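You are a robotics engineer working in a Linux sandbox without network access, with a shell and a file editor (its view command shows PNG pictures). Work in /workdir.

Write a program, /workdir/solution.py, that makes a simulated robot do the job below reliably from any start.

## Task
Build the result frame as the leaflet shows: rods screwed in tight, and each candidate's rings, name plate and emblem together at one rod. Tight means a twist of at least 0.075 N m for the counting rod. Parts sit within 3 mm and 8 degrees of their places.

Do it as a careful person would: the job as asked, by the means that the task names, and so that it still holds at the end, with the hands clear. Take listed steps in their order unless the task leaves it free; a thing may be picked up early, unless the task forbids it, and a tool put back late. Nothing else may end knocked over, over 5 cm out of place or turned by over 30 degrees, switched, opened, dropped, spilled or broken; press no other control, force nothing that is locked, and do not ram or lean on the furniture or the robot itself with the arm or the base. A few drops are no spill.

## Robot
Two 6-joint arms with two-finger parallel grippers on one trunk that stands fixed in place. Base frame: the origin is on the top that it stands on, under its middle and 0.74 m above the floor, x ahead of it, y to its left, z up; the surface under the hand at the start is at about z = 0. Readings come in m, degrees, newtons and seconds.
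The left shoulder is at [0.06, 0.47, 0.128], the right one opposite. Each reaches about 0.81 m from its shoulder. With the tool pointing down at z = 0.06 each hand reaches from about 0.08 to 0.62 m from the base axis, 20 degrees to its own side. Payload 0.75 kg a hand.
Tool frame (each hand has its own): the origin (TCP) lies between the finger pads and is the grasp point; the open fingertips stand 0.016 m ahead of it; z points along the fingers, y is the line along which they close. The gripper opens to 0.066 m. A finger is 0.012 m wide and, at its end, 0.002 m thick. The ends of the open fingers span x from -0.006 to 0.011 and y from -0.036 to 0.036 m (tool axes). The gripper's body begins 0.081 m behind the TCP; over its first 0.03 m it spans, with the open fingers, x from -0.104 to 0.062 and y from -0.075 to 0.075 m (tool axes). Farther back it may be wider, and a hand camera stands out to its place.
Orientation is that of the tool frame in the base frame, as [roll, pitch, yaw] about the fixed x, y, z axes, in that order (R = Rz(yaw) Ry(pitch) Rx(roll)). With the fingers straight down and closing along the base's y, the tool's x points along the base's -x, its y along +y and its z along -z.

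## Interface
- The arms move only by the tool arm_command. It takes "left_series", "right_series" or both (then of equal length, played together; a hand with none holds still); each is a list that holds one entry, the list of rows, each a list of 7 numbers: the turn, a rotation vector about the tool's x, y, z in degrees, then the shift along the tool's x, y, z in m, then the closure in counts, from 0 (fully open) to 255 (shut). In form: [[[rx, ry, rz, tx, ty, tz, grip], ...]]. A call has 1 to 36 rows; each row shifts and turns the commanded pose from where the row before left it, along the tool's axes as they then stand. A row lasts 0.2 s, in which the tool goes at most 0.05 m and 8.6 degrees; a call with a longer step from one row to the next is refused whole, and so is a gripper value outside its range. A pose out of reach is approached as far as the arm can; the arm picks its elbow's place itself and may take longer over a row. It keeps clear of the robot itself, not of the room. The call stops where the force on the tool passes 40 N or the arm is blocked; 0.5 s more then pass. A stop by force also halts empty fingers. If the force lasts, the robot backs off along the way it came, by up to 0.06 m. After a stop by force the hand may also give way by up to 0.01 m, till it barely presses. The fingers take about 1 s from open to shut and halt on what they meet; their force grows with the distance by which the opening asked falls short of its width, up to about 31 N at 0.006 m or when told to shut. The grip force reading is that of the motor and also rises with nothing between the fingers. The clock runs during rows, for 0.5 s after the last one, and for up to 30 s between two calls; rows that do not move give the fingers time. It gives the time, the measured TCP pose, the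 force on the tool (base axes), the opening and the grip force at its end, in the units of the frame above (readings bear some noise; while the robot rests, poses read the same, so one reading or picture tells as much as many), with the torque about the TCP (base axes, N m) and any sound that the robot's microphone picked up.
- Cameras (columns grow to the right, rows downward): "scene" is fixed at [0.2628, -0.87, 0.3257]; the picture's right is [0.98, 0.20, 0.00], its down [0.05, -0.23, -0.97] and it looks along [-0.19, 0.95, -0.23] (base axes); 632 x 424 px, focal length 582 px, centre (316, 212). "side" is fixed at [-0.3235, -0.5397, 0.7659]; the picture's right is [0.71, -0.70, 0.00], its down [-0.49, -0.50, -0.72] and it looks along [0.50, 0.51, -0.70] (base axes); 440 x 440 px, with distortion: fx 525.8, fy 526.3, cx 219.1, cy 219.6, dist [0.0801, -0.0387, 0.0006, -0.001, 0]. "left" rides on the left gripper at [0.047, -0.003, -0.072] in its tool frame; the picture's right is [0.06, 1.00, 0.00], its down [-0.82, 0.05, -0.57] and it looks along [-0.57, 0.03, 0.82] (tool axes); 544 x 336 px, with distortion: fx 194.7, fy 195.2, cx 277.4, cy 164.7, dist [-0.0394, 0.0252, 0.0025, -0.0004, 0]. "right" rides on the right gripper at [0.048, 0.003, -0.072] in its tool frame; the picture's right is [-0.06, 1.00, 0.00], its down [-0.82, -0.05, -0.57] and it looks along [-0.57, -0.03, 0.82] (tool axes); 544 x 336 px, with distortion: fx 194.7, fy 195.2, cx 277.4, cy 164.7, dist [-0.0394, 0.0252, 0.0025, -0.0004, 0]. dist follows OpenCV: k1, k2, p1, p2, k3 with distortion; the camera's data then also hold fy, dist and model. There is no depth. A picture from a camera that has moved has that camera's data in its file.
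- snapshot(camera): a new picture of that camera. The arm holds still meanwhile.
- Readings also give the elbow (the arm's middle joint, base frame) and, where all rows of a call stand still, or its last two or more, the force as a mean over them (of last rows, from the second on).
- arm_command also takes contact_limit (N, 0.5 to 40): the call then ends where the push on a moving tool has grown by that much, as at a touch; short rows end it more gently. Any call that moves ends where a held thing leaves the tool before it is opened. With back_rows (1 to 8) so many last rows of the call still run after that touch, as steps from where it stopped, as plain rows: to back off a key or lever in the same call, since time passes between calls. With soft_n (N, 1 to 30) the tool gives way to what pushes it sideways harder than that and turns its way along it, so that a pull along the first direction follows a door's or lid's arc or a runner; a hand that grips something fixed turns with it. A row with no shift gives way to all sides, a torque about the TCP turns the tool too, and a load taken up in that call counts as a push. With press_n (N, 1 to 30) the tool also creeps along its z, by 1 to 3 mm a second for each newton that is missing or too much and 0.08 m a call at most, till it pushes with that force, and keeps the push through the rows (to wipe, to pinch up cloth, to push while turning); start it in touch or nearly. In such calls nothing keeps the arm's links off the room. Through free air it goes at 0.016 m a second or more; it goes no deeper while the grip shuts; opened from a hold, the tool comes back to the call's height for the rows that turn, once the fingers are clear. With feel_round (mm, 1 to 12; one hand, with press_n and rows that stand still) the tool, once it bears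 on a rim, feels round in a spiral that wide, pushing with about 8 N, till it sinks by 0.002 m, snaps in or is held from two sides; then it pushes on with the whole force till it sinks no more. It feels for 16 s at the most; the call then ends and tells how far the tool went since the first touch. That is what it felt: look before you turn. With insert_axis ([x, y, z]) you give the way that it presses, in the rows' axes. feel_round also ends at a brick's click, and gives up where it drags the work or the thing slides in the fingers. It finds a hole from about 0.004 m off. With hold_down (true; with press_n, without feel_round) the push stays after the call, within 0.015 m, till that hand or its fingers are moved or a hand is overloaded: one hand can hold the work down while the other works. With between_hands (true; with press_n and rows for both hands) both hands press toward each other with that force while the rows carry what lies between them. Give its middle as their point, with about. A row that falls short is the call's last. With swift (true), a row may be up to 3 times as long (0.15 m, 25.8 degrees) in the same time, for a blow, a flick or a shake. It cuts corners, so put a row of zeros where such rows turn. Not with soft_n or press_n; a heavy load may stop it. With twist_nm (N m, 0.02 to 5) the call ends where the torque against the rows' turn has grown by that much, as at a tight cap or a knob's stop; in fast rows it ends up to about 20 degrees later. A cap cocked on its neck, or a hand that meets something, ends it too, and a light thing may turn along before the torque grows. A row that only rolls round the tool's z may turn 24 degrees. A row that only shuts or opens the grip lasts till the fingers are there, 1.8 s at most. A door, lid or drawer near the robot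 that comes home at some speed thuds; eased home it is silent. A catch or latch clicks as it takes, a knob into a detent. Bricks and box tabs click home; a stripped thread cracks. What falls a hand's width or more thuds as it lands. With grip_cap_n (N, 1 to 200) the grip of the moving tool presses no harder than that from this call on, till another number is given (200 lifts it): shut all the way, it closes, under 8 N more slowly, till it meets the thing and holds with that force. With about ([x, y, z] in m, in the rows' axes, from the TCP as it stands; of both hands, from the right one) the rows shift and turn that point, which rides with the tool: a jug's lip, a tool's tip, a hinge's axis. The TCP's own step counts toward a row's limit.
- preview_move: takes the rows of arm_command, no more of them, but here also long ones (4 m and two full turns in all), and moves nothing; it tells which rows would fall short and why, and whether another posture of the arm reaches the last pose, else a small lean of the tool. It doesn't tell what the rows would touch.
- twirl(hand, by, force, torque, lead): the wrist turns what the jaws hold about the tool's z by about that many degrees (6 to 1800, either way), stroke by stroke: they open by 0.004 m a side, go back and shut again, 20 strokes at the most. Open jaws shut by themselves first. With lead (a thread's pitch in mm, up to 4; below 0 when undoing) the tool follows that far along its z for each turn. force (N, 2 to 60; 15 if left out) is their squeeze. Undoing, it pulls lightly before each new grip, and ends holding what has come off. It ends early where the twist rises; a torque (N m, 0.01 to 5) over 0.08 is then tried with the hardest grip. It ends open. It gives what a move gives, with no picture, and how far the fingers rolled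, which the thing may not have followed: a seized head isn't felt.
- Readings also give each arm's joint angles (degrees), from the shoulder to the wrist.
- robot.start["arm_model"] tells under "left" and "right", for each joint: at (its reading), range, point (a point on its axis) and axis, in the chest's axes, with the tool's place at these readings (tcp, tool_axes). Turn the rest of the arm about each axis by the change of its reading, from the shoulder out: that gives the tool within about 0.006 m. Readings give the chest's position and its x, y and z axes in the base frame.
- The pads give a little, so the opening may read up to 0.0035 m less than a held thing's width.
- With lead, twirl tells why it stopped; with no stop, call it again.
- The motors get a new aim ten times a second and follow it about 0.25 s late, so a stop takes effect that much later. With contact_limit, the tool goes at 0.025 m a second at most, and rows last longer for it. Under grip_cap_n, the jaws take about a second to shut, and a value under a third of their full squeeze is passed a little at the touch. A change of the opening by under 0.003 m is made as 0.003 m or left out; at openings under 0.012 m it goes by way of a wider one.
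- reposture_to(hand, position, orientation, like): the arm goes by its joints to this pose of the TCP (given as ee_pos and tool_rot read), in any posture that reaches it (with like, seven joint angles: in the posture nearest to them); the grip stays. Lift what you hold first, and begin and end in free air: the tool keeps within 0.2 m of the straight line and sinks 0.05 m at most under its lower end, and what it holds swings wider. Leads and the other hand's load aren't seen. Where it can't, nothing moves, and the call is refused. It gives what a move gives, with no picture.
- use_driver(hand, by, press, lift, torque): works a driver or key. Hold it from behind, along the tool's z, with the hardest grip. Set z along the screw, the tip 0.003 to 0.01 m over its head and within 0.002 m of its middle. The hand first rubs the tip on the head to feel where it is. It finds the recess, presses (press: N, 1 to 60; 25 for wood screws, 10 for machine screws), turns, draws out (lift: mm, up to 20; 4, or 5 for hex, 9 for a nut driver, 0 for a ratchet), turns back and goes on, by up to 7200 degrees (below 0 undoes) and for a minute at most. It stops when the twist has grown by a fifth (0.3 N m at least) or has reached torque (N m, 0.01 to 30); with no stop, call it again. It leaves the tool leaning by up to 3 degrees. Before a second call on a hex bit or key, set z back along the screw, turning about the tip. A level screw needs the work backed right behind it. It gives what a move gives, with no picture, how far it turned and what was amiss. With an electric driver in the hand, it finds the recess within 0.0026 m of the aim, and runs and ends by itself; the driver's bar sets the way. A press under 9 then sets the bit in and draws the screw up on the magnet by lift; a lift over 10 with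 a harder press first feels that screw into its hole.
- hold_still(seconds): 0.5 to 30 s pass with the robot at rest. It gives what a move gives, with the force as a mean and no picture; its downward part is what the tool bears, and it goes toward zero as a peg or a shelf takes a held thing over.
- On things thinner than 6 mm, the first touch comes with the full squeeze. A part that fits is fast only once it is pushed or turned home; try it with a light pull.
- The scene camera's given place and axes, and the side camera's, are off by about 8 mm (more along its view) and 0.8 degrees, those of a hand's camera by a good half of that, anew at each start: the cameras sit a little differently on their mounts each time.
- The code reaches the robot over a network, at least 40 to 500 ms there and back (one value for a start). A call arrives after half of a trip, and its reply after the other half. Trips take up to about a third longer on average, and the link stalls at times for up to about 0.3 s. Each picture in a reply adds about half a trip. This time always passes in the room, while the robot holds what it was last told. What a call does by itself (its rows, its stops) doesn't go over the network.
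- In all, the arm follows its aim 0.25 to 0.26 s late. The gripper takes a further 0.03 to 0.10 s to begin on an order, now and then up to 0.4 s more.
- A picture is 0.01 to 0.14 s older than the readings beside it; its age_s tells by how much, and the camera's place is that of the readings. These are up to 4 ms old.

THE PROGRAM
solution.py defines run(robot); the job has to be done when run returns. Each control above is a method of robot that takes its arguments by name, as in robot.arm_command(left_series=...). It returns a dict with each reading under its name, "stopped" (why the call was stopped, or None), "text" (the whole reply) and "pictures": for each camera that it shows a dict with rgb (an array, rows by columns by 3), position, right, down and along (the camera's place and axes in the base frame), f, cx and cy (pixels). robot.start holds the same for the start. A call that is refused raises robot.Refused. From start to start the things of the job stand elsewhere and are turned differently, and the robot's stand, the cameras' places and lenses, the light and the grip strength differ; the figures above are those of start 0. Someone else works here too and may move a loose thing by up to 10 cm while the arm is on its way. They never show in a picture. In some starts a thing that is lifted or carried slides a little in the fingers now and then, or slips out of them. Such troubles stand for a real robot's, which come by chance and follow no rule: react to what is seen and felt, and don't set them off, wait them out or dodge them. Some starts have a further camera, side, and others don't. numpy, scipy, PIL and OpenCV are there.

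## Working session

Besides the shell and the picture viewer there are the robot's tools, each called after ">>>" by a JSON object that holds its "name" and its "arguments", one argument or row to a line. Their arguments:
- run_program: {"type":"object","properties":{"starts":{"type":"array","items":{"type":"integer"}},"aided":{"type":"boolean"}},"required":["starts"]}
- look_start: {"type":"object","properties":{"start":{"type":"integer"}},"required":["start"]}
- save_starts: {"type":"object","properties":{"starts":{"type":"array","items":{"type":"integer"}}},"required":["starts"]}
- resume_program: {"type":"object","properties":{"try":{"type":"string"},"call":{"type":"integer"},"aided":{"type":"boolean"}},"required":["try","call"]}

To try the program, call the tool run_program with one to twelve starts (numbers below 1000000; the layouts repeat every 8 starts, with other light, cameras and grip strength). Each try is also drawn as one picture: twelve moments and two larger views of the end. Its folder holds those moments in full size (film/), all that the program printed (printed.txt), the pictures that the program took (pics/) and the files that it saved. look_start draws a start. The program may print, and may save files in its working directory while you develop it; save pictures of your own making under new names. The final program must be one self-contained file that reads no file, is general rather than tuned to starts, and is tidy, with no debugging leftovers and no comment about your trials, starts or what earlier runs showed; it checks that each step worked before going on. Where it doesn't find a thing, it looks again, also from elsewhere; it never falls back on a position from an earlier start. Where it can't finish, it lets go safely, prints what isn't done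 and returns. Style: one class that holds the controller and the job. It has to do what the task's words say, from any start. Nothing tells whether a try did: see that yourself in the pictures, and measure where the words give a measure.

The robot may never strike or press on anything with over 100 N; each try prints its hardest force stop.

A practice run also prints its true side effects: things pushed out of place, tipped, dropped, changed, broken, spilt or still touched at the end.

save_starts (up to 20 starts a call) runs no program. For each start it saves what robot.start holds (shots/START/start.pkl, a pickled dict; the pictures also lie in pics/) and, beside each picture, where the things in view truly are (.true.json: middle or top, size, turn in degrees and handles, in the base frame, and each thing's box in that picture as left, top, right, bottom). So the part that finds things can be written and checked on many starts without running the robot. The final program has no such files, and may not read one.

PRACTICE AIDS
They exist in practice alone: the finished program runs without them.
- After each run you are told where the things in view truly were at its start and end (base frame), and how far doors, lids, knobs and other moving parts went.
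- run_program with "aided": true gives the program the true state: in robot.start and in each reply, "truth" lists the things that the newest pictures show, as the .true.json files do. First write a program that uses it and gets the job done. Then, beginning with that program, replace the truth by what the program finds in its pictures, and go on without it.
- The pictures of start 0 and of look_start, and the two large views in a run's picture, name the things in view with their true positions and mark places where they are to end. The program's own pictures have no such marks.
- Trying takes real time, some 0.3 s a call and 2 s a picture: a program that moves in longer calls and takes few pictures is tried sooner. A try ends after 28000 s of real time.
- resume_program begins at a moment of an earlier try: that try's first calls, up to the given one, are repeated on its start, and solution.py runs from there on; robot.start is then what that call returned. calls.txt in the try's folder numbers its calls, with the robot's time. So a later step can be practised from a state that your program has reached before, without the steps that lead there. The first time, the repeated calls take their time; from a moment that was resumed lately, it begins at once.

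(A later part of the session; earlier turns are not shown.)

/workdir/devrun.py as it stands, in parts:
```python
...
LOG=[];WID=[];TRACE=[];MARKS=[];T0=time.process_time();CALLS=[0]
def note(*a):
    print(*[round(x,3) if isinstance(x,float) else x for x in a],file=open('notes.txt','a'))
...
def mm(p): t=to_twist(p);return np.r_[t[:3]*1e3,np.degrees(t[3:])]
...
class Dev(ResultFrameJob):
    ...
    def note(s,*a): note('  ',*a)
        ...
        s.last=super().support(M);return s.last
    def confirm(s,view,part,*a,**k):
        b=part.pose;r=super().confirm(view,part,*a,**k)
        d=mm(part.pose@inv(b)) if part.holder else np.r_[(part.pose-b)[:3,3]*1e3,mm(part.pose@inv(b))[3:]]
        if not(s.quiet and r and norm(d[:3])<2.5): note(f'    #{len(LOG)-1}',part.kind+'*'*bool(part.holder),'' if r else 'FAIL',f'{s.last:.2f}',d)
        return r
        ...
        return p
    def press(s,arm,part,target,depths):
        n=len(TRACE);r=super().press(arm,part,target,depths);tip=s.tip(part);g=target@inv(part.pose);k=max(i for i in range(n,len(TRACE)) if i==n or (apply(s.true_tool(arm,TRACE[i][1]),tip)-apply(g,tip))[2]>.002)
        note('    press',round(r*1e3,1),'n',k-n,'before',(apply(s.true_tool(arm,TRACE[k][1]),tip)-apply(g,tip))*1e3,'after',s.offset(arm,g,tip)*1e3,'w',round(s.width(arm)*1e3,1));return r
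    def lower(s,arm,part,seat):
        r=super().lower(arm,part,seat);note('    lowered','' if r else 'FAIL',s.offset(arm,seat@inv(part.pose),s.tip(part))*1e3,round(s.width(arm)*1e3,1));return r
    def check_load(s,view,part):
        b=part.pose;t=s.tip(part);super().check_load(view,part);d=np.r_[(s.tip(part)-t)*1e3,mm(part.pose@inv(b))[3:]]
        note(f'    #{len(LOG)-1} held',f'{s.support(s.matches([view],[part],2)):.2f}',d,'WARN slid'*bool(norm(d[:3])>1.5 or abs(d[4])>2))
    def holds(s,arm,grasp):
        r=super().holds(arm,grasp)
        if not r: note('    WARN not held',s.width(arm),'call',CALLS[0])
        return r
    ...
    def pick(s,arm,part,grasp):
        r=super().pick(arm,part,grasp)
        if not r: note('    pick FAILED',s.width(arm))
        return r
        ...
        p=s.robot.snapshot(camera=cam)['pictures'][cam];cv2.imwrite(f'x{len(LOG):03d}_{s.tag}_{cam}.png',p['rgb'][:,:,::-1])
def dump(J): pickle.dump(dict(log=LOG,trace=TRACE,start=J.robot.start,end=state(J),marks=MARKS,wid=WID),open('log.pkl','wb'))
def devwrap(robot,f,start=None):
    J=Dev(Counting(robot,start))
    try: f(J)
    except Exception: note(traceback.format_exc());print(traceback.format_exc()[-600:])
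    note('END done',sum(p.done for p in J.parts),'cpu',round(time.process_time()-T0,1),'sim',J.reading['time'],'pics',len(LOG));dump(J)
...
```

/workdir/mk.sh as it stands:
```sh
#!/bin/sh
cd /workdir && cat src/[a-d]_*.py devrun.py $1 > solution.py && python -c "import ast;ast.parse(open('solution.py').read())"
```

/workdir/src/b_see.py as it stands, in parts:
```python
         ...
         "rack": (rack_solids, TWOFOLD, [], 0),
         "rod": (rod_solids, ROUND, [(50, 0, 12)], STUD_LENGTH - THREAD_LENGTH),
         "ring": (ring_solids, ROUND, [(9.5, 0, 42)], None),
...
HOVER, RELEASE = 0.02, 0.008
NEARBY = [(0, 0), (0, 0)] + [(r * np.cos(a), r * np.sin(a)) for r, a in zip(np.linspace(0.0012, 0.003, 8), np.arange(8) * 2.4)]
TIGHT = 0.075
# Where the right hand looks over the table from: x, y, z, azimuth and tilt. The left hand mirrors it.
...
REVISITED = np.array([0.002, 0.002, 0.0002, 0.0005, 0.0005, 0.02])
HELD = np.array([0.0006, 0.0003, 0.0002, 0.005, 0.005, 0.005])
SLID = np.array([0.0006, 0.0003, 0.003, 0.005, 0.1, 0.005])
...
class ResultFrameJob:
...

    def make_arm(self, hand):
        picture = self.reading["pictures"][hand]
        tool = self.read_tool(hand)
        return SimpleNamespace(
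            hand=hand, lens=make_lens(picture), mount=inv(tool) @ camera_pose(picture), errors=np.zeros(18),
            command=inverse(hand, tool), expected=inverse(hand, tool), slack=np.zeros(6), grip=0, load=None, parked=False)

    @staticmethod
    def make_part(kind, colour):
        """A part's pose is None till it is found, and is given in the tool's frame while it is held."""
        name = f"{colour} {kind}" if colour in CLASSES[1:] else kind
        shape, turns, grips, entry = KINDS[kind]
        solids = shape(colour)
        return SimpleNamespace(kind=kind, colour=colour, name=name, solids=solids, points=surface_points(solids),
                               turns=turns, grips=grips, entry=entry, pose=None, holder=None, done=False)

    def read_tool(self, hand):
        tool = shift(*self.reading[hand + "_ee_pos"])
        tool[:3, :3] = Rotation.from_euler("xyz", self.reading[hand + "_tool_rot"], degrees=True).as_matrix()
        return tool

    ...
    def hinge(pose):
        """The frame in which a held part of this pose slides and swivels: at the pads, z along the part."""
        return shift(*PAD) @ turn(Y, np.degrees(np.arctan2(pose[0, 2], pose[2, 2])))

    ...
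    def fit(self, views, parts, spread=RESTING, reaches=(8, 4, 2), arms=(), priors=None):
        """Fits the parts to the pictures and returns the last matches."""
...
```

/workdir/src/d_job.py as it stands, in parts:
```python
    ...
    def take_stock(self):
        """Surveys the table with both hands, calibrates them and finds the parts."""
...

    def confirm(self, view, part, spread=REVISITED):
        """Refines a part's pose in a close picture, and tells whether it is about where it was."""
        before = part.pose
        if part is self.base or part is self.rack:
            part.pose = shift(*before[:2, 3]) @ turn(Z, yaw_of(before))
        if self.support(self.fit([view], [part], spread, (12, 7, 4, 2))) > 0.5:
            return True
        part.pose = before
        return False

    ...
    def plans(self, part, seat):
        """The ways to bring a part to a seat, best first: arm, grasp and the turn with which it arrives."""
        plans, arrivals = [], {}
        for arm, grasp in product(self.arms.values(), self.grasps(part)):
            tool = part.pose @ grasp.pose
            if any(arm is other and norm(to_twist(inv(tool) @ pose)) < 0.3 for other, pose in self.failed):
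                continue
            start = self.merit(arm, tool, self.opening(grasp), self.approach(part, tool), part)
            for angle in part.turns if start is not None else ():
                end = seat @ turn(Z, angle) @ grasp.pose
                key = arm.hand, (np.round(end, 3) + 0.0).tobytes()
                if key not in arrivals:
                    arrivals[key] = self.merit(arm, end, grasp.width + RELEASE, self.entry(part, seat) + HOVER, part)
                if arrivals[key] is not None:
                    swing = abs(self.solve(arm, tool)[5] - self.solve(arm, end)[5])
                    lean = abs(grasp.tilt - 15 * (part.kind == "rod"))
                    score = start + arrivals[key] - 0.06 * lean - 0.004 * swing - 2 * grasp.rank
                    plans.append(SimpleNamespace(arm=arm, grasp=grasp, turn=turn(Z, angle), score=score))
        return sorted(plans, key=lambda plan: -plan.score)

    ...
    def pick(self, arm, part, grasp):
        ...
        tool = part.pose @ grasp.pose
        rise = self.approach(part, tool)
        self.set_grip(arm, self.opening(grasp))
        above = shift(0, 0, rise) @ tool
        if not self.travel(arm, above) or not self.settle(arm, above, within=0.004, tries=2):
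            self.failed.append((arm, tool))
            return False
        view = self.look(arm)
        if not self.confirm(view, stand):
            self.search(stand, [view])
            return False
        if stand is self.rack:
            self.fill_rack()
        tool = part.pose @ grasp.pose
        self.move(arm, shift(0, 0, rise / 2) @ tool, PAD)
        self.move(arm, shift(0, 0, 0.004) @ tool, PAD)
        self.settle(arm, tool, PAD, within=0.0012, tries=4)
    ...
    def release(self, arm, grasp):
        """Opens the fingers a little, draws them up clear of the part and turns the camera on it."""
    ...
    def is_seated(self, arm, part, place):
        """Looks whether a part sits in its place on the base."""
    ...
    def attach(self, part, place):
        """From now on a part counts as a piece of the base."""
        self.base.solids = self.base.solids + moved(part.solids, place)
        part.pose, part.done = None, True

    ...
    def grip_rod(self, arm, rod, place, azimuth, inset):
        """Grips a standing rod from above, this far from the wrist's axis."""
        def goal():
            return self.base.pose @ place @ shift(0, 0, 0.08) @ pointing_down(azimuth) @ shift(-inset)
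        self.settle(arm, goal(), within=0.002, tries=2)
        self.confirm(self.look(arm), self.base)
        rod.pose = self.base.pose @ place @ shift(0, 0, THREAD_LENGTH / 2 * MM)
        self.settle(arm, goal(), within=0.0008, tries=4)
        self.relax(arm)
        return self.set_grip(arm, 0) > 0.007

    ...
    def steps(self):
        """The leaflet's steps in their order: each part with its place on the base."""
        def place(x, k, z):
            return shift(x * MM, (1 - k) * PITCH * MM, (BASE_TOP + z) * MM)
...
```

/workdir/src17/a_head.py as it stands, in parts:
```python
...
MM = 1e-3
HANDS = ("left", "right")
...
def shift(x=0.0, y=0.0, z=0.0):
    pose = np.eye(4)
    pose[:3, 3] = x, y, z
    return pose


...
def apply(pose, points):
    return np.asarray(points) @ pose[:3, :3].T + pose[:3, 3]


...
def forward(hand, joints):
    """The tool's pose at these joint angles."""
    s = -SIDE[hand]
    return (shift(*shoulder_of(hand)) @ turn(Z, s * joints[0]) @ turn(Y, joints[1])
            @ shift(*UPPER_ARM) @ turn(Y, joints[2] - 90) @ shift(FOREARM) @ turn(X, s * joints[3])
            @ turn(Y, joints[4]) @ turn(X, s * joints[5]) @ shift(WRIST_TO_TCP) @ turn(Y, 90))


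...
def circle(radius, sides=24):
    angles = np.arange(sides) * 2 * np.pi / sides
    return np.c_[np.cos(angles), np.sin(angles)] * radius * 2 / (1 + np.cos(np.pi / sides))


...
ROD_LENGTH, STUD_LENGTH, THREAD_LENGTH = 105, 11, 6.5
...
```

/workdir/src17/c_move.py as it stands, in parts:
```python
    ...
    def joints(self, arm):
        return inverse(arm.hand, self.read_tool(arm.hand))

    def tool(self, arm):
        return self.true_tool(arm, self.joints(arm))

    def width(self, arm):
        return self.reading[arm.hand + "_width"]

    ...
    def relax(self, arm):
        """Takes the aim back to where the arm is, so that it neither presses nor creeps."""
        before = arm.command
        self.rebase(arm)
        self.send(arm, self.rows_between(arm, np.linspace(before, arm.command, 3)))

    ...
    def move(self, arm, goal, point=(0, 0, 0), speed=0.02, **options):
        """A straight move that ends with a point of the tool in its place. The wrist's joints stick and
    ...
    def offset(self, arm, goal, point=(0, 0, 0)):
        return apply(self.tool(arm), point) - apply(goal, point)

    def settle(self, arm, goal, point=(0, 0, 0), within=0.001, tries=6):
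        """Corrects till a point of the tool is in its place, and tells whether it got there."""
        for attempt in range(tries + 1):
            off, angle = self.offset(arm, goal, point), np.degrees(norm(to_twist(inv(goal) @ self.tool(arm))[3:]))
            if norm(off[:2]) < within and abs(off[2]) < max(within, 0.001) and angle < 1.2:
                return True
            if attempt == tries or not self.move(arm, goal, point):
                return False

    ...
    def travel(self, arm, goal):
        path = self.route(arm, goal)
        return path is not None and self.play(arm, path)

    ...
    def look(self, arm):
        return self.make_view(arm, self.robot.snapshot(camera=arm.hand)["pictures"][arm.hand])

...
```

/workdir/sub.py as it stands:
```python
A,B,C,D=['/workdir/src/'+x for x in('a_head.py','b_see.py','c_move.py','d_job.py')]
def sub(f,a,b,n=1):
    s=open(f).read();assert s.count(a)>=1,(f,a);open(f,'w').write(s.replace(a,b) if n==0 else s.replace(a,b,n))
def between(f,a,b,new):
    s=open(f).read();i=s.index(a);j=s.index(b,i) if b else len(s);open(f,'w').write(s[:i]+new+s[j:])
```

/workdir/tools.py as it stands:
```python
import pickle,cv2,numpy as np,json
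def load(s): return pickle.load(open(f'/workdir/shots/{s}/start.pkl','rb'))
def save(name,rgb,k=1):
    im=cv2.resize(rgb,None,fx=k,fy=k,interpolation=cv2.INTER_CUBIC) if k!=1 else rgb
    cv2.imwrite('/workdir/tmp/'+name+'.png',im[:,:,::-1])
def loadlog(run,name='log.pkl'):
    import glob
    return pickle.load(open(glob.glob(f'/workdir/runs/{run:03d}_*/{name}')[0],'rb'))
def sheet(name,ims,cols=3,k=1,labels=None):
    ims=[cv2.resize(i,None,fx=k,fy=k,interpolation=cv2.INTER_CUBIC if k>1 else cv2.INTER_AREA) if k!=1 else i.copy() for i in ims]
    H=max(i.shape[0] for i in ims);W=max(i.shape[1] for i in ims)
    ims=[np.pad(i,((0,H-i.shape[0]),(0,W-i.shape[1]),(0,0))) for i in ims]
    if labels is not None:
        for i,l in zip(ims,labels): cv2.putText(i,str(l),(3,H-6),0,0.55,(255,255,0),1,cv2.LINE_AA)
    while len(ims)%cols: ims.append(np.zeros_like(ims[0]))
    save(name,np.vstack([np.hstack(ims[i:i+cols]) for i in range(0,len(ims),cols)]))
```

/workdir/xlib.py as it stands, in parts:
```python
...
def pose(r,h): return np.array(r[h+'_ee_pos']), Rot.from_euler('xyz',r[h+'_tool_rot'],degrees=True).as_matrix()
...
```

View /workdir/tmp/a.png

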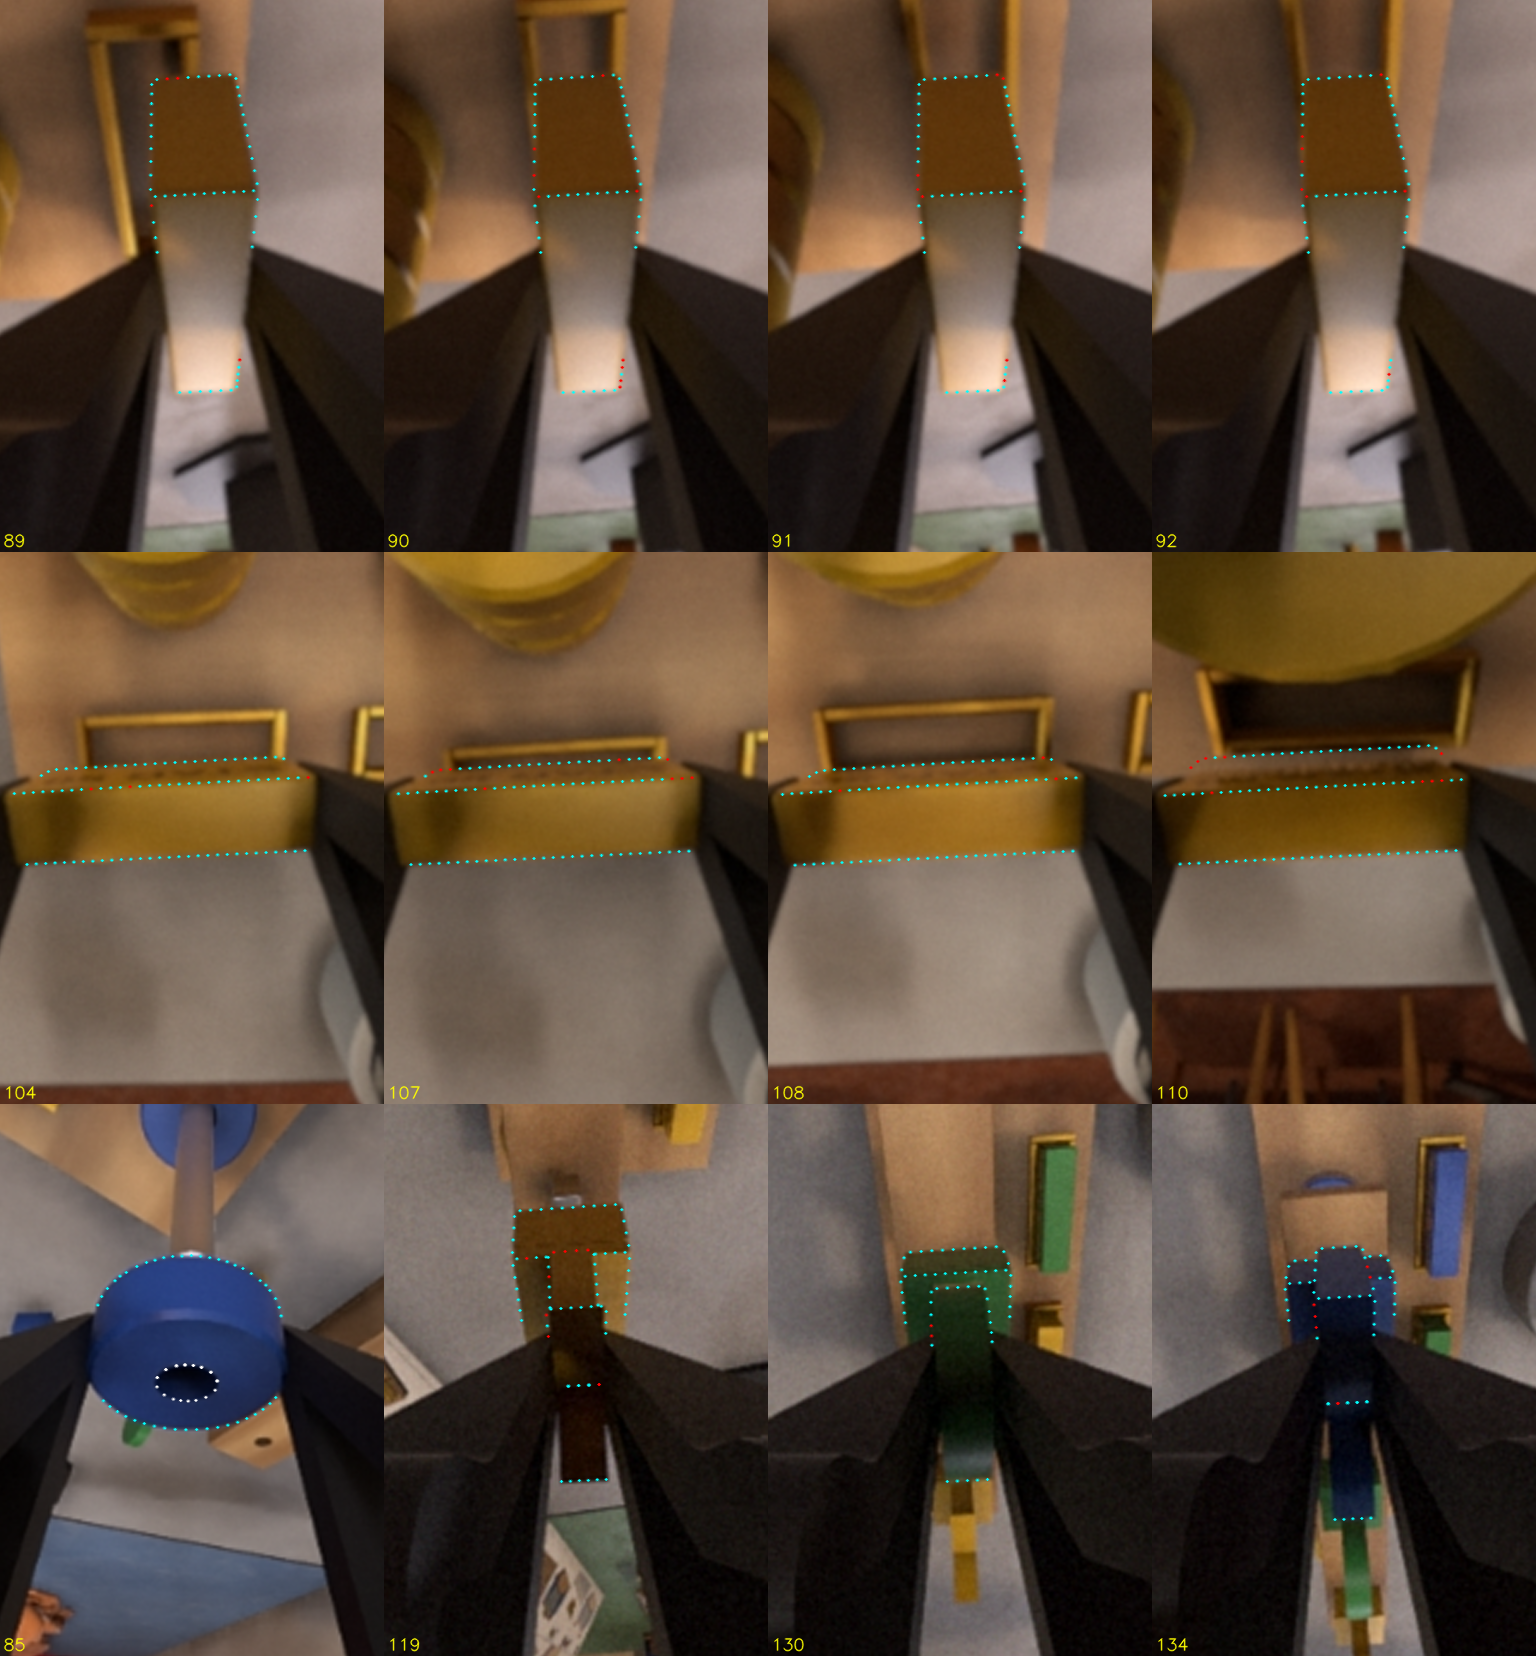

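```bash
cd /workdir && python - <<'E'
from sub import *
sub(B,'HELD = np.array([0.0006, 0.0003, 0.0002,','HELD = np.array([0.0006, 0.0003, 0.0008,')
sub(B,'[(50, 0, 12)]','[(40, 0, 12)]')
sub(B,'''NEARBY = [(0, 0), (0, 0)] + [(r * np.cos(a), r * np.sin(a)) for r, a in zip(np.linspace(0.0012, 0.003, 8), np.arange(8) * 2.4)]
''','''PUSH = 0.003
SPIRAL = [(0, 0)] * 3 + [(r * np.cos(a), r * np.sin(a)) for r, a in zip(np.linspace(0.0005, 0.0025, 22), np.arange(22) * 0.9)]
''')
sub(C,'''    def settle(self''','''    def lag(self, arm, point):
        """How far a point of the tool is above where the arm's aim would put it, friction aside."""
        return apply(self.read_tool(arm.hand), point)[2] - apply(forward(arm.hand, arm.command - arm.slack), point)[2]

    def settle(self''')
sub(D,'''    def confirm(self, view, part, spread=REVISITED):
        """Refines a part's pose in a close picture,''','''    def confirm(self, views, part, spread=REVISITED):
        """Refines a part's pose in close pictures,''')
sub(D,'self.fit([view], [part], spread, (12','self.fit(views, [part], spread, (12')
sub(D,'self.confirm(view, ','self.confirm([view], ',0)
sub(D,'self.confirm(self.look(arm), self.base)','self.confirm([self.look(arm)], self.base)')
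sub(D,'15 * (part.kind == "rod")','20 * (part.kind == "rod")')
between(D,'    def press(','    @staticmethod\n    def tip(','''    def sink(self, arm, part, mouth, depth, spiral=SPIRAL):
        """Lowers the held part in short steps. While it bears on a rim, it is pressed lightly and led
        round in a widening spiral. Tells whether it got so far below the mouth."""
        tip, goal = self.tip(part), mouth @ inv(part.pose)
        free = []
        for height in (0.009, 0.006, 0.004, 0.0025):
            self.move(arm, shift(0, 0, height) @ goal, tip)
            free.append(self.lag(arm, tip))
        touches = 0
        for _ in range(len(spiral) + 15):
            height, push = self.offset(arm, goal, tip)[2], self.lag(arm, tip) - np.mean(free)
            self.step_note(arm, goal, tip, push)
            touches += push > PUSH / 2
            if height < -depth or touches == len(spiral):
                break
            self.move(arm, shift(*spiral[touches], height - np.clip(PUSH - push, -0.002, 0.002)) @ goal, tip)
        self.relax(arm)
        return height < -depth

''')
sub('devrun.py','def confirm(s,view,part','def confirm(s,view,part')
between('devrun.py','    def press(s,arm','    def lower(s','''    def step_note(s,arm,goal,tip,push): s.stepn.append(np.r_[s.offset(arm,goal,tip),push]*1e3)
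    def sink(s,arm,part,*a,**k):
        s.stepn=[];r=super().sink(arm,part,*a,**k);S=np.array(s.stepn);SINKS.append((part.name,S,r))
        note('    press','' if r else 'MISS','n',len(S),'touch',int((S[:,3]>1.5).sum()),'end',S[-1],'w',round(s.width(arm)*1e3,1));return r
''')
sub('devrun.py','LOG=[];','LOG=[];SINKS=[];')
sub('devrun.py','wid=WID)','wid=WID,sinks=SINKS)')
between('devrun.py','    def check_load(s,view','    def holds(s','''    def check_load(s,views,part):
        b=part.pose;H=s.hinge(b);r=super().check_load(views,part);d=mm(inv(H)@part.pose@inv(b)@H)
        note(f'    #{len(LOG)-1} held',f'{r:.2f}',d,'WARN slid'*bool(norm(d[:3])>2.2 or abs(d[4])>2.5));return r
''')
E
cat > x6.py <<'E'
def trials(J,part,place,errs,depth):
    J.tag=part.name;note('[0]',part.name,'call',CALLS[0])
    plan=J.plan(part,J.base.pose@place);arm=plan.arm;turned=place@plan.turn
    if not J.pick(arm,part,plan.grasp): return
    entry=J.entry(part,J.base.pose@turned)
    def above(h): return shift(0,0,entry+h)@J.base.pose@turned@inv(part.pose)
    J.travel(arm,above(.03))
    for e in errs:
        J.move(arm,shift(0,0,max(0,-J.offset(arm,above(.03))[2]))@J.tool(arm));V=[J.look(arm)];J.move(arm,above(.015));V.append(J.look(arm))
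        J.check_load(V,part);J.confirm(V,J.base);note('   err',e)
        ok=J.sink(arm,part,shift(e[0]*MM,e[1]*MM,entry)@J.base.pose@turned,depth)
    if ok: J.lower(arm,part,J.base.pose@turned)
    J.check_load([J.look(arm)],part)
    J.release(arm,plan.grasp);note('seated',J.is_seated(arm,part,turned));J.attach(part,place);dump(J)
def exp(J):
    J.take_stock();S=J.steps()
    for k in (15,13): trials(J,*S[k],[(0,0),(0,0),(1.2,0),(0,1.2),(-1.5,-1.5),(0,0)],.0055)
    for k in (0,1,2): trials(J,S[k][0],S[k][1]@shift(0,0,THREAD_LENGTH*MM),[(12,0),(0,0)] if k==1 else [(0,0)] if k==0 else [(1.5,1.5)],.003)
def run(robot): devwrap(robot,exp)
E
./mk.sh x6.py
```

```text
(no output)
```

>>> {"name": "run_program", "arguments": {
  "starts": [4,7]
}}

```text
start 4: the program ran to its end; ended at 577 s after 500 calls; force stops 0; side effects: none; picture: runs/018_start4/film.png
truly, at the start (base frame, m): frame base middle [0.143, 0.022, 0.019], turned -99.0 degrees; vote ring middle [0.25, 0.21, 0.008], turned -91.0 degrees; vote ring middle [0.254, 0.307, 0.008], turned -91.0 degrees; vote ring middle [0.254, 0.371, 0.008], turned -74.0 degrees; vote ring middle [0.35, 0.463, 0.008], turned -102.0 degrees; vote ring middle [0.178, 0.225, 0.008], turned -85.0 degrees; name plate middle [-0.002, -0.121, 0.015], turned -120.0 degrees; star emblem middle [0.21, -0.164, 0.032], turned -91.0 degrees; vote ring middle [0.188, 0.304, 0.008], turned -96.0 degrees; vote ring middle [0.18, 0.368, 0.008], turned -107.0 degrees; vote ring middle [-0.008, 0.165, 0.008], turned -74.0 degrees; name plate middle [0.045, -0.283, 0.015], turned -99.0 degrees; tree emblem middle [0.183, -0.267, 0.031], turned -101.0 degrees; vote ring middle [0.11, 0.21, 0.008], turned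 -81.0 degrees; vote ring middle [0.02, 0.314, 0.008], turned -115.0 degrees; name plate middle [-0.012, -0.322, 0.015], turned -96.0 degrees
truly, at the end (base frame, m): frame base middle [0.143, 0.019, 0.019], turned -99.0 degrees; vote ring middle [0.25, 0.21, 0.008], turned -91.0 degrees; vote ring middle [0.254, 0.307, 0.008], turned -91.0 degrees; vote ring middle [0.254, 0.371, 0.008], turned -74.0 degrees; vote ring middle [0.35, 0.463, 0.008], turned -102.0 degrees; vote ring middle [0.178, 0.225, 0.008], turned -85.0 degrees; name plate middle [0.123, 0.109, 0.045], turned -99.0 degrees; star emblem middle [0.21, -0.164, 0.032], turned -91.0 degrees; vote ring middle [0.188, 0.304, 0.008], turned -96.0 degrees; vote ring middle [0.18, 0.368, 0.008], turned -107.0 degrees; vote ring middle [-0.008, 0.165, 0.008], turned -74.0 degrees; name plate middle [0.045, -0.283, 0.015], turned -99.0 degrees; tree emblem middle [0.183, -0.267, 0.031], turned -101.0 degrees; vote ring middle [0.11, 0.21, 0.008], turned -81.0 degrees; vote ring middle [0.02, 0.314, 0.008], turned -115.0 degrees; name plate middle [0.096, -0.059, 0.045], turned 81.0 degrees

start 7: the program ran to its end; ended at 520 s after 464 calls; force stops 0; side effects: none; picture: runs/018_start7/film.png
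truly, at the start (base frame, m): frame base middle [0.135, -0.01, 0.019], turned -82.0 degrees; vote ring middle [0.338, 0.166, 0.008], turned -96.0 degrees; vote ring middle [0.33, 0.26, 0.008], turned -102.0 degrees; vote ring middle [0.274, 0.33, 0.008], turned -75.0 degrees; vote ring middle [0.21, 0.423, 0.008], turned -130.0 degrees; vote ring middle [0.264, 0.188, 0.008], turned -76.0 degrees; name plate middle [0.002, -0.134, 0.015], turned -101.0 degrees; star emblem middle [0.159, -0.232, 0.032], turned -66.0 degrees; vote ring middle [0.241, 0.257, 0.008], turned -100.0 degrees; vote ring middle [0.206, 0.339, 0.008], turned -100.0 degrees; vote ring middle [-0.013, 0.113, 0.008], turned -111.0 degrees; name plate middle [0.096, -0.271, 0.015], turned -123.0 degrees; tree emblem middle [0.182, -0.357, 0.031], turned -129.0 degrees; vote ring middle [0.177, 0.215, 0.008], turned -96.0 degrees; vote ring middle [0.088, 0.2, 0.008], turned -76.0 degrees; name plate middle [-0.005, -0.278, 0.015], turned -128.0 degrees
truly, at the end (base frame, m): frame base middle [0.135, -0.012, 0.019], turned -82.0 degrees; vote ring middle [0.338, 0.166, 0.008], turned -96.0 degrees; vote ring middle [0.33, 0.26, 0.008], turned -102.0 degrees; vote ring middle [0.274, 0.33, 0.008], turned -75.0 degrees; vote ring middle [0.21, 0.423, 0.008], turned -130.0 degrees; vote ring middle [0.264, 0.188, 0.008], turned -76.0 degrees; name plate middle [0.09, 0.068, 0.045], turned -83.0 degrees; star emblem middle [0.159, -0.232, 0.032], turned -66.0 degrees; vote ring middle [0.241, 0.257, 0.008], turned -100.0 degrees; vote ring middle [0.206, 0.339, 0.008], turned -100.0 degrees; vote ring middle [-0.013, 0.113, 0.008], turned -111.0 degrees; name plate middle [0.096, -0.271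, 0.015], turned -123.0 degrees; tree emblem middle [0.182, -0.357, 0.031], turned -129.0 degrees; vote ring middle [0.177, 0.215, 0.008], turned -96.0 degrees; vote ring middle [0.088, 0.2, 0.008], turned -76.0 degrees; name plate middle [0.113, -0.101, 0.045], turned -82.0 degrees
```

```bash
cd /workdir && sed -E 's/ +/ /g; s/\[ /[/g' runs/018_start4/notes.txt | grep -v ' base 0' | cut -c1-120; sed -E 's/ +/ /g; s/\[ /[/g' runs/018_start7/notes.txt | grep -v ' base 0' | grep -v '   err' | cut -c1-120
```

```text
[0] blue plate call 30
 plan right tilt 20 az -95 81 score 13.3 at [-9.7 -321.2 -0. ] cpu 0.4
 #14 plate 0.93 [-0.8 0.4 -0.1 0. -0. 0.2]
 #16 held 0.89 [0.6 0.1 -0. -0. 0.1 -0. ] 
 err (0, 0)
 press n 7 touch 3 end [-0.4 0.3 -5.7 2.2] w 12.9
 #18 held 0.82 [0.2 -0. -0.1 -0. -2.1 0.1] 
 err (0, 0)
 press n 19 touch 13 end [-0.2 -0.4 -6.1 1. ] w 12.9
 #20 held 0.78 [0.1 0. -0.7 -0. -4.4 0.1] WARN slid
 err (1.2, 0)
 press MISS n 28 touch 25 end [3.7 -1. -1.2 3.1] w 12.9
 #22 held 0.81 [-0.1 0.1 0.3 0.1 -0.1 -0. ] 
 err (0, 1.2)
 press n 15 touch 12 end [-0.5 0.2 -7.6 0. ] w 12.9
 #24 held 0.83 [-0. -0. -0. 0. -0.1 -0. ] 
 err (-1.5, -1.5)
 press MISS n 31 touch 25 end [0.1 -1.4 -5. 2.8] w 12.9
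 #26 held 0.86 [0.3 0.1 0. -0. -12.3 -0.1] WARN slid
 err (0, 0)
 press n 9 touch 5 end [-0.2 0.1 -6.8 1.2] w 12.9
 lowered [0.1 0.5 -0.8] 12.9
 #27 held 0.90 [0.5 -0.1 0.2 0. 0. 0. ] 
 #28 plate 0.85 [-0.4 0.4 -0.1 -0. -0. -0.2]
seated True
[0] yellow plate call 208
 plan right tilt 20 az 60 81 score 15.1 at [-1.4 -120.1 -0. ] cpu 0.5
 #29 plate 0.93 [-0.8 1.5 0. -0. -0. 0.6]
 #31 held 0.83 [1. 0.1 0.4 -0.1 -0. 0. ] 
 err (0, 0)
 press n 8 touch 2 end [-0.3 0.7 -7.2 0.9] w 12.9
 #33 held 0.80 [0.2 0. -0.2 -0. -1.1 -0. ] 
 err (0, 0)
 press n 6 touch 1 end [0.6 0.5 -6.7 1.7] w 12.9
 #35 held 0.85 [-0.2 -0.1 0.1 -0.1 -0.2 0.1] 
 err (1.2, 0)
 press n 18 touch 14 end [-0.7 0.1 -5.6 2.9] w 12.9
 #37 held 0.76 [0.1 0.1 -0.5 0. -4.5 -0. ] WARN slid
 err (0, 1.2)
 press n 6 touch 1 end [-0.2 -0.4 -6.1 0.6] w 12.9
 #39 held 0.81 [0. 0. -0. -0. 0. 0.] 
 err (-1.5, -1.5)
 press MISS n 28 touch 25 end [1.7 -2. -1.4 2.1] w 12.9
 #41 held 0.82 [-0.1 -0. 0.1 -0. -0. 0. ] 
 err (0, 0)
 press n 25 touch 20 end [0.4 0.2 -8.1 -0.1] w 12.9
 lowered [0.4 0.6 -0.4] 12.9
 #42 held 0.80 [-0. 0. 0.3 0. -0.1 -0. ] 
 #43 plate FAIL 0.38 [0. 0. 0. -0. -0. 0.]
seated False
[0] rod call 366
 plan right tilt 10 az 17 81 score 18.1 at [313. -138. 17.] cpu 1.3
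 #44 rack 0.92 [-0.2 0.1 -0. -0. -0. -0.2]
 #46 held 0.85 [0.1 0.2 -0.5 -0.2 -0. 0. ] 
 err (0, 0)
 press n 4 touch 0 end [-0.6 -0.3 -4.3 -0.3] w 10.5
 lowered [-0.4 -0.3 0.2] 10.5
 #47 held 0.78 [0.3 0. 0. -0.1 0. 0. ] 
 #48 rod 0.70 [-0.3 0.1 0.1 0. -0. -0. ]
seated True
[0] rod call 396
 plan right tilt 0 az -29 6 score 18.3 at [298.9 -196.2 17. ] cpu 1.5
 #49 rack 0.97 [-0.1 -1.2 0. 0. 0. 0.2]
 #51 held 0.81 [-0.2 0.1 -0.6 0.3 0.1 0. ] 
 err (12, 0)
 press MISS n 27 touch 25 end [-0.1 -0.5 0.2 2.9] w 10.5
 #53 held 0.77 [-0. 0.2 0.1 -0.2 0. -0. ] 
 err (0, 0)
 press n 5 touch 1 end [0.2 -0.3 -4.5 0.6] w 10.5
 lowered [0.3 -0.2 0.1] 10.5
 #54 held 0.86 [0.1 -0.1 -0.1 -0. 0. 0. ] 
 #55 rod 0.80 [0. -0. 0. 0. -0. 0.]
seated True
[0] rod call 463
 plan right tilt 20 az 47 81 score 18.7 at [285. -255.8 17. ] cpu 1.5
 #56 rack 0.96 [-0.4 0.5 0. -0. -0. 0. ]
 #58 held 0.92 [0.2 0.1 0.3 -0.4 0.1 0. ] 
 err (1.5, 1.5)
 press n 7 touch 4 end [-1.3 -2.6 -3.9 -1.2] w 10.5
 lowered [0.6 -0.1 0.7] 10.5
 #59 held 0.87 [0. -0.1 0. 0.3 0.1 0. ] 
 #60 rod 0.91 [0.1 0.1 0.2 -0. -0.1 0. ]
seated True
END done 5 cpu 35.2 sim 576.2 pics 61
[0] blue plate call 30
 plan right tilt 0 az 52 97 score 17.6 at [-7.7 -280. -0. ] cpu 0.4
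 #14 plate 0.81 [0.1 1.5 -0. -0. -0. -0. ]
 #16 held 0.90 [0.4 0.1 -0.4 -0. 0.1 -0. ] 
 err (0, 0)
 press n 7 touch 2 end [-0.2 0.4 -7.3 0.2] w 12.9
 #18 held 0.95 [-0. 0. -0. 0.1 -0.1 -0.1] 
 err (0, 0)
 press n 5 touch 0 end [-0.4 1.1 -5.6 0.6] w 12.9
 #20 held 0.89 [0. 0. 0.1 0. 2.5 -0.1] WARN slid
 err (1.2, 0)
 press n 18 touch 12 end [-1.2 0.7 -7.7 0.4] w 12.9
 #22 held 0.94 [0. -0. 0. 0. 0.1 -0.1] 
 err (0, 1.2)
 press n 6 touch 0 end [-0.3 -0.2 -7.1 0. ] w 12.9
 #24 held 0.94 [-0. -0. -0. 0. 0.1 -0. ] 
 err (-1.5, -1.5)
 press n 24 touch 19 end [0.4 -0.8 -5.8 2.6] w 12.9
 #26 held 0.86 [0.2 0.1 -0.1 -0. -6. 0.1] WARN slid
 err (0, 0)
 press n 7 touch 3 end [-0.2 -0.2 -6.9 1.3] w 12.9
 lowered [-0.1 0.3 -0.6] 12.9
 #27 held 0.91 [0.1 -0. 0. -0. 0. -0. ] 
 #28 plate 0.94 [0.2 0. -0.2 0. -0. 0.3]
seated True
[0] yellow plate call 163
 plan right tilt 0 az -11 7 score 16.0 at [0.6 -134.9 -0. ] cpu 0.7
 #29 plate 0.95 [-0. 1. -0.1 -0. -0. 0.6]
 #31 held 0.91 [-0.1 0.1 -2. 0.1 -0.4 -0. ] 
 err (0, 0)
 press n 7 touch 0 end [-0.3 0. -7.1 0. ] w 55.1
 #33 held 0.96 [0.1 0. -0.3 0. -0.2 -0. ] 
 err (0, 0)
 press n 10 touch 4 end [0.3 0.1 -7.8 0.1] w 55.1
 #35 held 0.96 [0. -0. -0. -0. -0.1 0. ] 
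 err (1.2, 0)
 press n 23 touch 19 end [-0.8 0.3 -5.7 -1.3] w 55.1
 #37 held 0.96 [-0. 0. 0.1 0. -0.1 -0. ] 
 err (0, 1.2)
 press MISS n 27 touch 25 end [1.2 -2. -1.2 3. ] w 55.1
 #39 held 0.97 [-0. 0. 0.1 0. -0. -0. ] 
 err (-1.5, -1.5)
 press n 17 touch 13 end [1.7 1.7 -5.7 1.3] w 55.1
 #41 held 0.97 [-0. 0. 0.1 0. -0. -0. ] 
 err (0, 0)
 press n 16 touch 12 end [-0.3 -0.1 -5.5 2.5] w 55.1
 lowered [-0.1 0. -0.8] 55.1
 #42 held 0.93 [0. -0. 0. 0. -0. 0.] 
 #43 plate 0.74 [-0.6 -0.1 -0.2 0. -0. -0. ]
seated True
[0] rod call 333
 plan right tilt 10 az 17 67 score 18.3 at [286.6 -290.9 17. ] cpu 1.3
 #44 rack 0.93 [-0.5 0.2 -0. -0. 0. 0. ]
 #46 held 0.81 [0.1 0.1 -1.3 0. 0.7 -0. ] 
 err (0, 0)
 press n 6 touch 2 end [-0.4 -0.6 -4.1 0.5] w 10.7
 lowered [-0.4 0. 0.3] 10.7
 #47 held 0.83 [0.2 0. 0. 0. 0. -0. ] 
 #48 rod 0.73 [0. 0.2 0.1 -0. -0.1 -0. ]
seated True
[0] rod call 366
 plan right tilt 10 az 17 67 score 18.4 at [272.3 -349.1 17. ] cpu 1.4
 #49 rack 0.96 [-0.6 -0.4 -0.1 -0. 0. 0.4]
 #51 held 0.81 [-0.1 0. -1.3 0.6 0.7 -0. ] 
 err (12, 0)
 press MISS n 28 touch 25 end [2. 0.8 0.1 2.8] w 10.7
 #53 held 0.85 [0.1 0.2 0.1 -0.5 3.2 0. ] WARN slid
 err (0, 0)
 press n 4 touch 0 end [-0.4 -0.8 -4.2 -0.1] w 10.7
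 lowered [-0.4 -0.5 0.3] 10.7
 #54 held 0.82 [0.1 0. -0. -0.1 -0. 0. ] 
 #55 rod 0.80 [0.1 -0.3 -0.1 0.1 -0. -0. ]
seated True
[0] rod call 433
 plan right tilt 0 az 107 157 score 18.3 at [258.4 -408. 16.9] cpu 1.4
 #56 rack 0.96 [-0.6 -0.6 0.1 0. -0. -0.3]
 #58 held 0.74 [0.1 0.1 -1.5 0.5 0. -0. ] 
 err (1.5, 1.5)
 press n 4 touch 0 end [-0.1 -1.5 -3.8 -0.4] w 10.7
 lowered [1.6 0.6 0.6] 10.9
 #59 held 0.78 [-0. -0. -0.3 0.2 -0.1 -0. ] 
 #60 rod 0.86 [-0. 0. -0. -0. -0. 0.]
seated True
END done 5 cpu 35.1 sim 519.1 pics 61
```

```bash
cd /workdir && cat > s1.py <<'E'
import pickle,numpy as np,sys,cv2
run=int(sys.argv[1]);errs=[(0,0),(0,0),(1.2,0),(0,1.2),(-1.5,-1.5),(0,0)]
ims=[]
for s in (4,7):
    S=pickle.load(open(f'runs/{run:03d}_start{s}/log.pkl','rb'))['sinks']
    for p in range(2):
        im=np.full((400,400,3),255,np.uint8)
        for g in range(-4,5): cv2.line(im,(200+g*45,0),(200+g*45,400),(200,200,200) if g else (0,0,0));cv2.line(im,(0,200+g*45),(400,200+g*45),(200,200,200) if g else (0,0,0))
        for k in range(6):
            a=S[p*6+k][1].copy();a[:,:2]+=errs[k]
            for x,y,z,pu in a:
                if z<0.2: cv2.circle(im,(int(200+x*45),int(200-y*45)),4,(0,160,0) if z<-5 else (255,120,0) if z<-2.2 else (0,0,255) if pu>1.5 else (180,180,180),-1)
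        ims.append(im)
    for k in (1,5,11): print(s,k,' '.join(f'({x:.1f},{y:.1f},{z:.1f}|{p:.1f})' for x,y,z,p in S[k][1][:14]))
cv2.imwrite('tmp/a.png',np.hstack(ims))
E
python s1.py 18
```

```text
4 1 (1.3,0.7,2.9|0.6) (0.0,-1.3,-0.9|-1.2) (-0.5,1.0,-1.4|0.3) (-0.3,1.1,-2.3|1.4) (0.3,0.3,-3.8|1.5) (0.3,0.4,-4.3|2.5) (0.3,0.4,-4.4|2.9) (0.1,0.4,-4.6|2.8) (0.2,0.4,-4.6|3.0) (0.2,0.4,-4.6|3.0) (0.2,0.4,-4.7|2.9) (0.2,0.4,-4.7|3.0) (0.1,0.4,-4.7|3.0) (0.1,0.4,-4.7|3.0)
4 5 (0.2,0.4,3.2|1.0) (-0.1,-2.0,-0.1|-0.3) (-0.6,1.5,-0.8|1.0) (-0.5,1.8,-0.9|2.9) (0.2,0.5,-1.7|2.3) (-0.2,-0.2,-2.7|2.0) (-0.1,-0.2,-3.6|2.1) (-0.1,-0.1,-5.0|1.6) (-0.2,0.1,-6.8|1.2)
4 11 (0.8,0.2,4.4|0.7) (1.1,1.4,4.4|2.7) (-0.8,-0.1,2.1|0.7) (-1.6,-1.5,0.2|0.8) (-0.9,0.4,-0.9|1.7) (-0.7,0.8,-0.9|3.0) (0.2,0.6,-1.9|2.0) (0.4,0.6,-1.9|3.0) (0.3,0.7,-1.9|3.0) (-0.0,-2.9,-1.1|3.8) (0.3,0.5,-2.5|1.6) (-0.1,0.9,-4.7|0.8) (-0.1,0.9,-4.6|2.9) (-0.0,0.9,-4.4|3.2)
7 1 (0.5,-0.3,1.6|-0.2) (0.0,-1.1,-0.4|-0.2) (-0.2,-0.6,-1.4|0.8) (-0.2,1.0,-3.2|1.0) (-0.4,1.1,-5.6|0.6)
7 5 (-0.0,0.2,1.3|-0.1) (0.1,-0.3,-0.6|-0.0) (0.1,1.3,-1.0|1.6) (-0.6,-0.4,-2.1|2.0) (-0.4,-0.4,-4.0|1.1) (-0.4,-0.2,-5.2|1.8) (-0.2,-0.2,-6.9|1.3)
7 11 (-0.6,1.1,4.3|1.6) (-0.5,0.0,1.3|0.1) (-0.2,1.9,0.3|1.1) (-0.1,0.0,-2.8|-0.0) (-0.1,0.0,-3.3|1.5) (-0.1,0.0,-3.3|3.0) (-0.1,0.0,-3.3|3.0) (-0.1,0.0,-3.4|2.9) (0.1,-0.0,-4.6|1.8) (-0.1,0.3,-4.6|3.0) (-0.1,0.3,-4.6|3.0) (0.0,-0.0,-4.6|3.0) (0.0,-0.0,-4.9|2.7) (0.0,-0.1,-4.9|3.0)
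```

View /workdir/tmp/a.png

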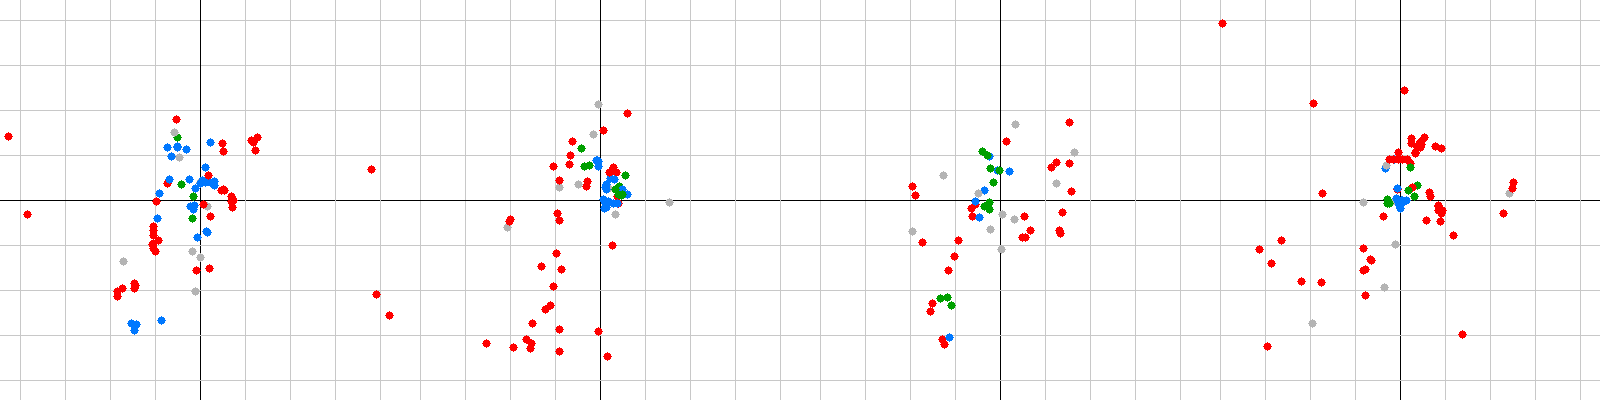

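```bash
cd /workdir && cat > k1.py <<'E'
from dv import *
np.set_printoptions(precision=2)
for s in (2,4,7):
  D=pickle.load(open(f'runs/017_start{s}/log.pkl','rb'));T=D['trace']
  J=ResultFrameJob(SimpleNamespace(start=D['start']))
  for h in HANDS:
    A=[];Q=np.array([t[7] if t[0]==h else np.full(6,999) for t in T])
    for l in D['log']:
        if l['cam']!=h: continue
        J.reading=l['r'];q=J.joints(J.arms[h]);k=norm(Q-q,axis=1).argmin()
        if norm(Q[k]-q)>.08 or any(x[1] for x in l['state']['parts']): continue
        F=forward(h,q);Jm=np.array([np.r_[(forward(h,q+.01*e)-F)[:3,3],Rotation.from_matrix(forward(h,q+.01*e)[:3,:3]@F[:3,:3].T).as_rotvec()] for e in np.eye(6)]).T/np.radians(.01)
        A.append(np.r_[Jm.T@np.r_[l['r'][h+'_wrist_force'],l['r'][h+'_moment']],np.radians(T[k][5]-q)])
    A=np.array(A);print(s,h,len(A),'K',np.array([np.polyfit(A[:,6+j],A[:,j],1)[0] for j in range(6)]),'corr',np.array([np.corrcoef(A[:,6+j],A[:,j])[0,1] for j in range(6)]),'sd tau',A[:,:6].std(0))
E
python k1.py
```

```text
2 left 23 K [ -28.57  -24.02 -220.38    4.7   -23.11   -4.08] corr [-0.38 -0.29 -0.85  0.26 -0.09 -0.47] sd tau [0.31 0.72 2.02 0.2  1.16 0.08]
2 right 19 K [  -6.46    6.08 -219.36   -6.62  -67.3    -7.25] corr [-0.13  0.11 -0.75 -0.2  -0.17 -0.36] sd tau [0.29 0.8  2.4  0.16 1.69 0.08]
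4 left 24 K [ -22.09  -13.16 -196.42    0.62  -40.     -2.61] corr [-0.45 -0.24 -0.71  0.04 -0.19 -0.51] sd tau [0.32 0.62 1.83 0.18 1.21 0.05]
4 right 27 K [ -23.99   -3.46 -162.54   -6.55   93.77   -8.83] corr [-0.53 -0.06 -0.77 -0.27  0.4  -0.83] sd tau [0.26 0.8  2.19 0.17 1.49 0.08]
7 left 27 K [ -14.4     5.79 -165.54    2.63  122.8    -2.89] corr [-0.28  0.14 -0.83  0.18  0.55 -0.55] sd tau [0.37 0.59 2.11 0.17 1.35 0.06]
7 right 27 K [ -14.04  -13.6  -151.55    4.73   12.52   -6.61] corr [-0.4  -0.28 -0.79  0.16  0.07 -0.55] sd tau [0.27 0.71 1.91 0.17 1.17 0.09]
```

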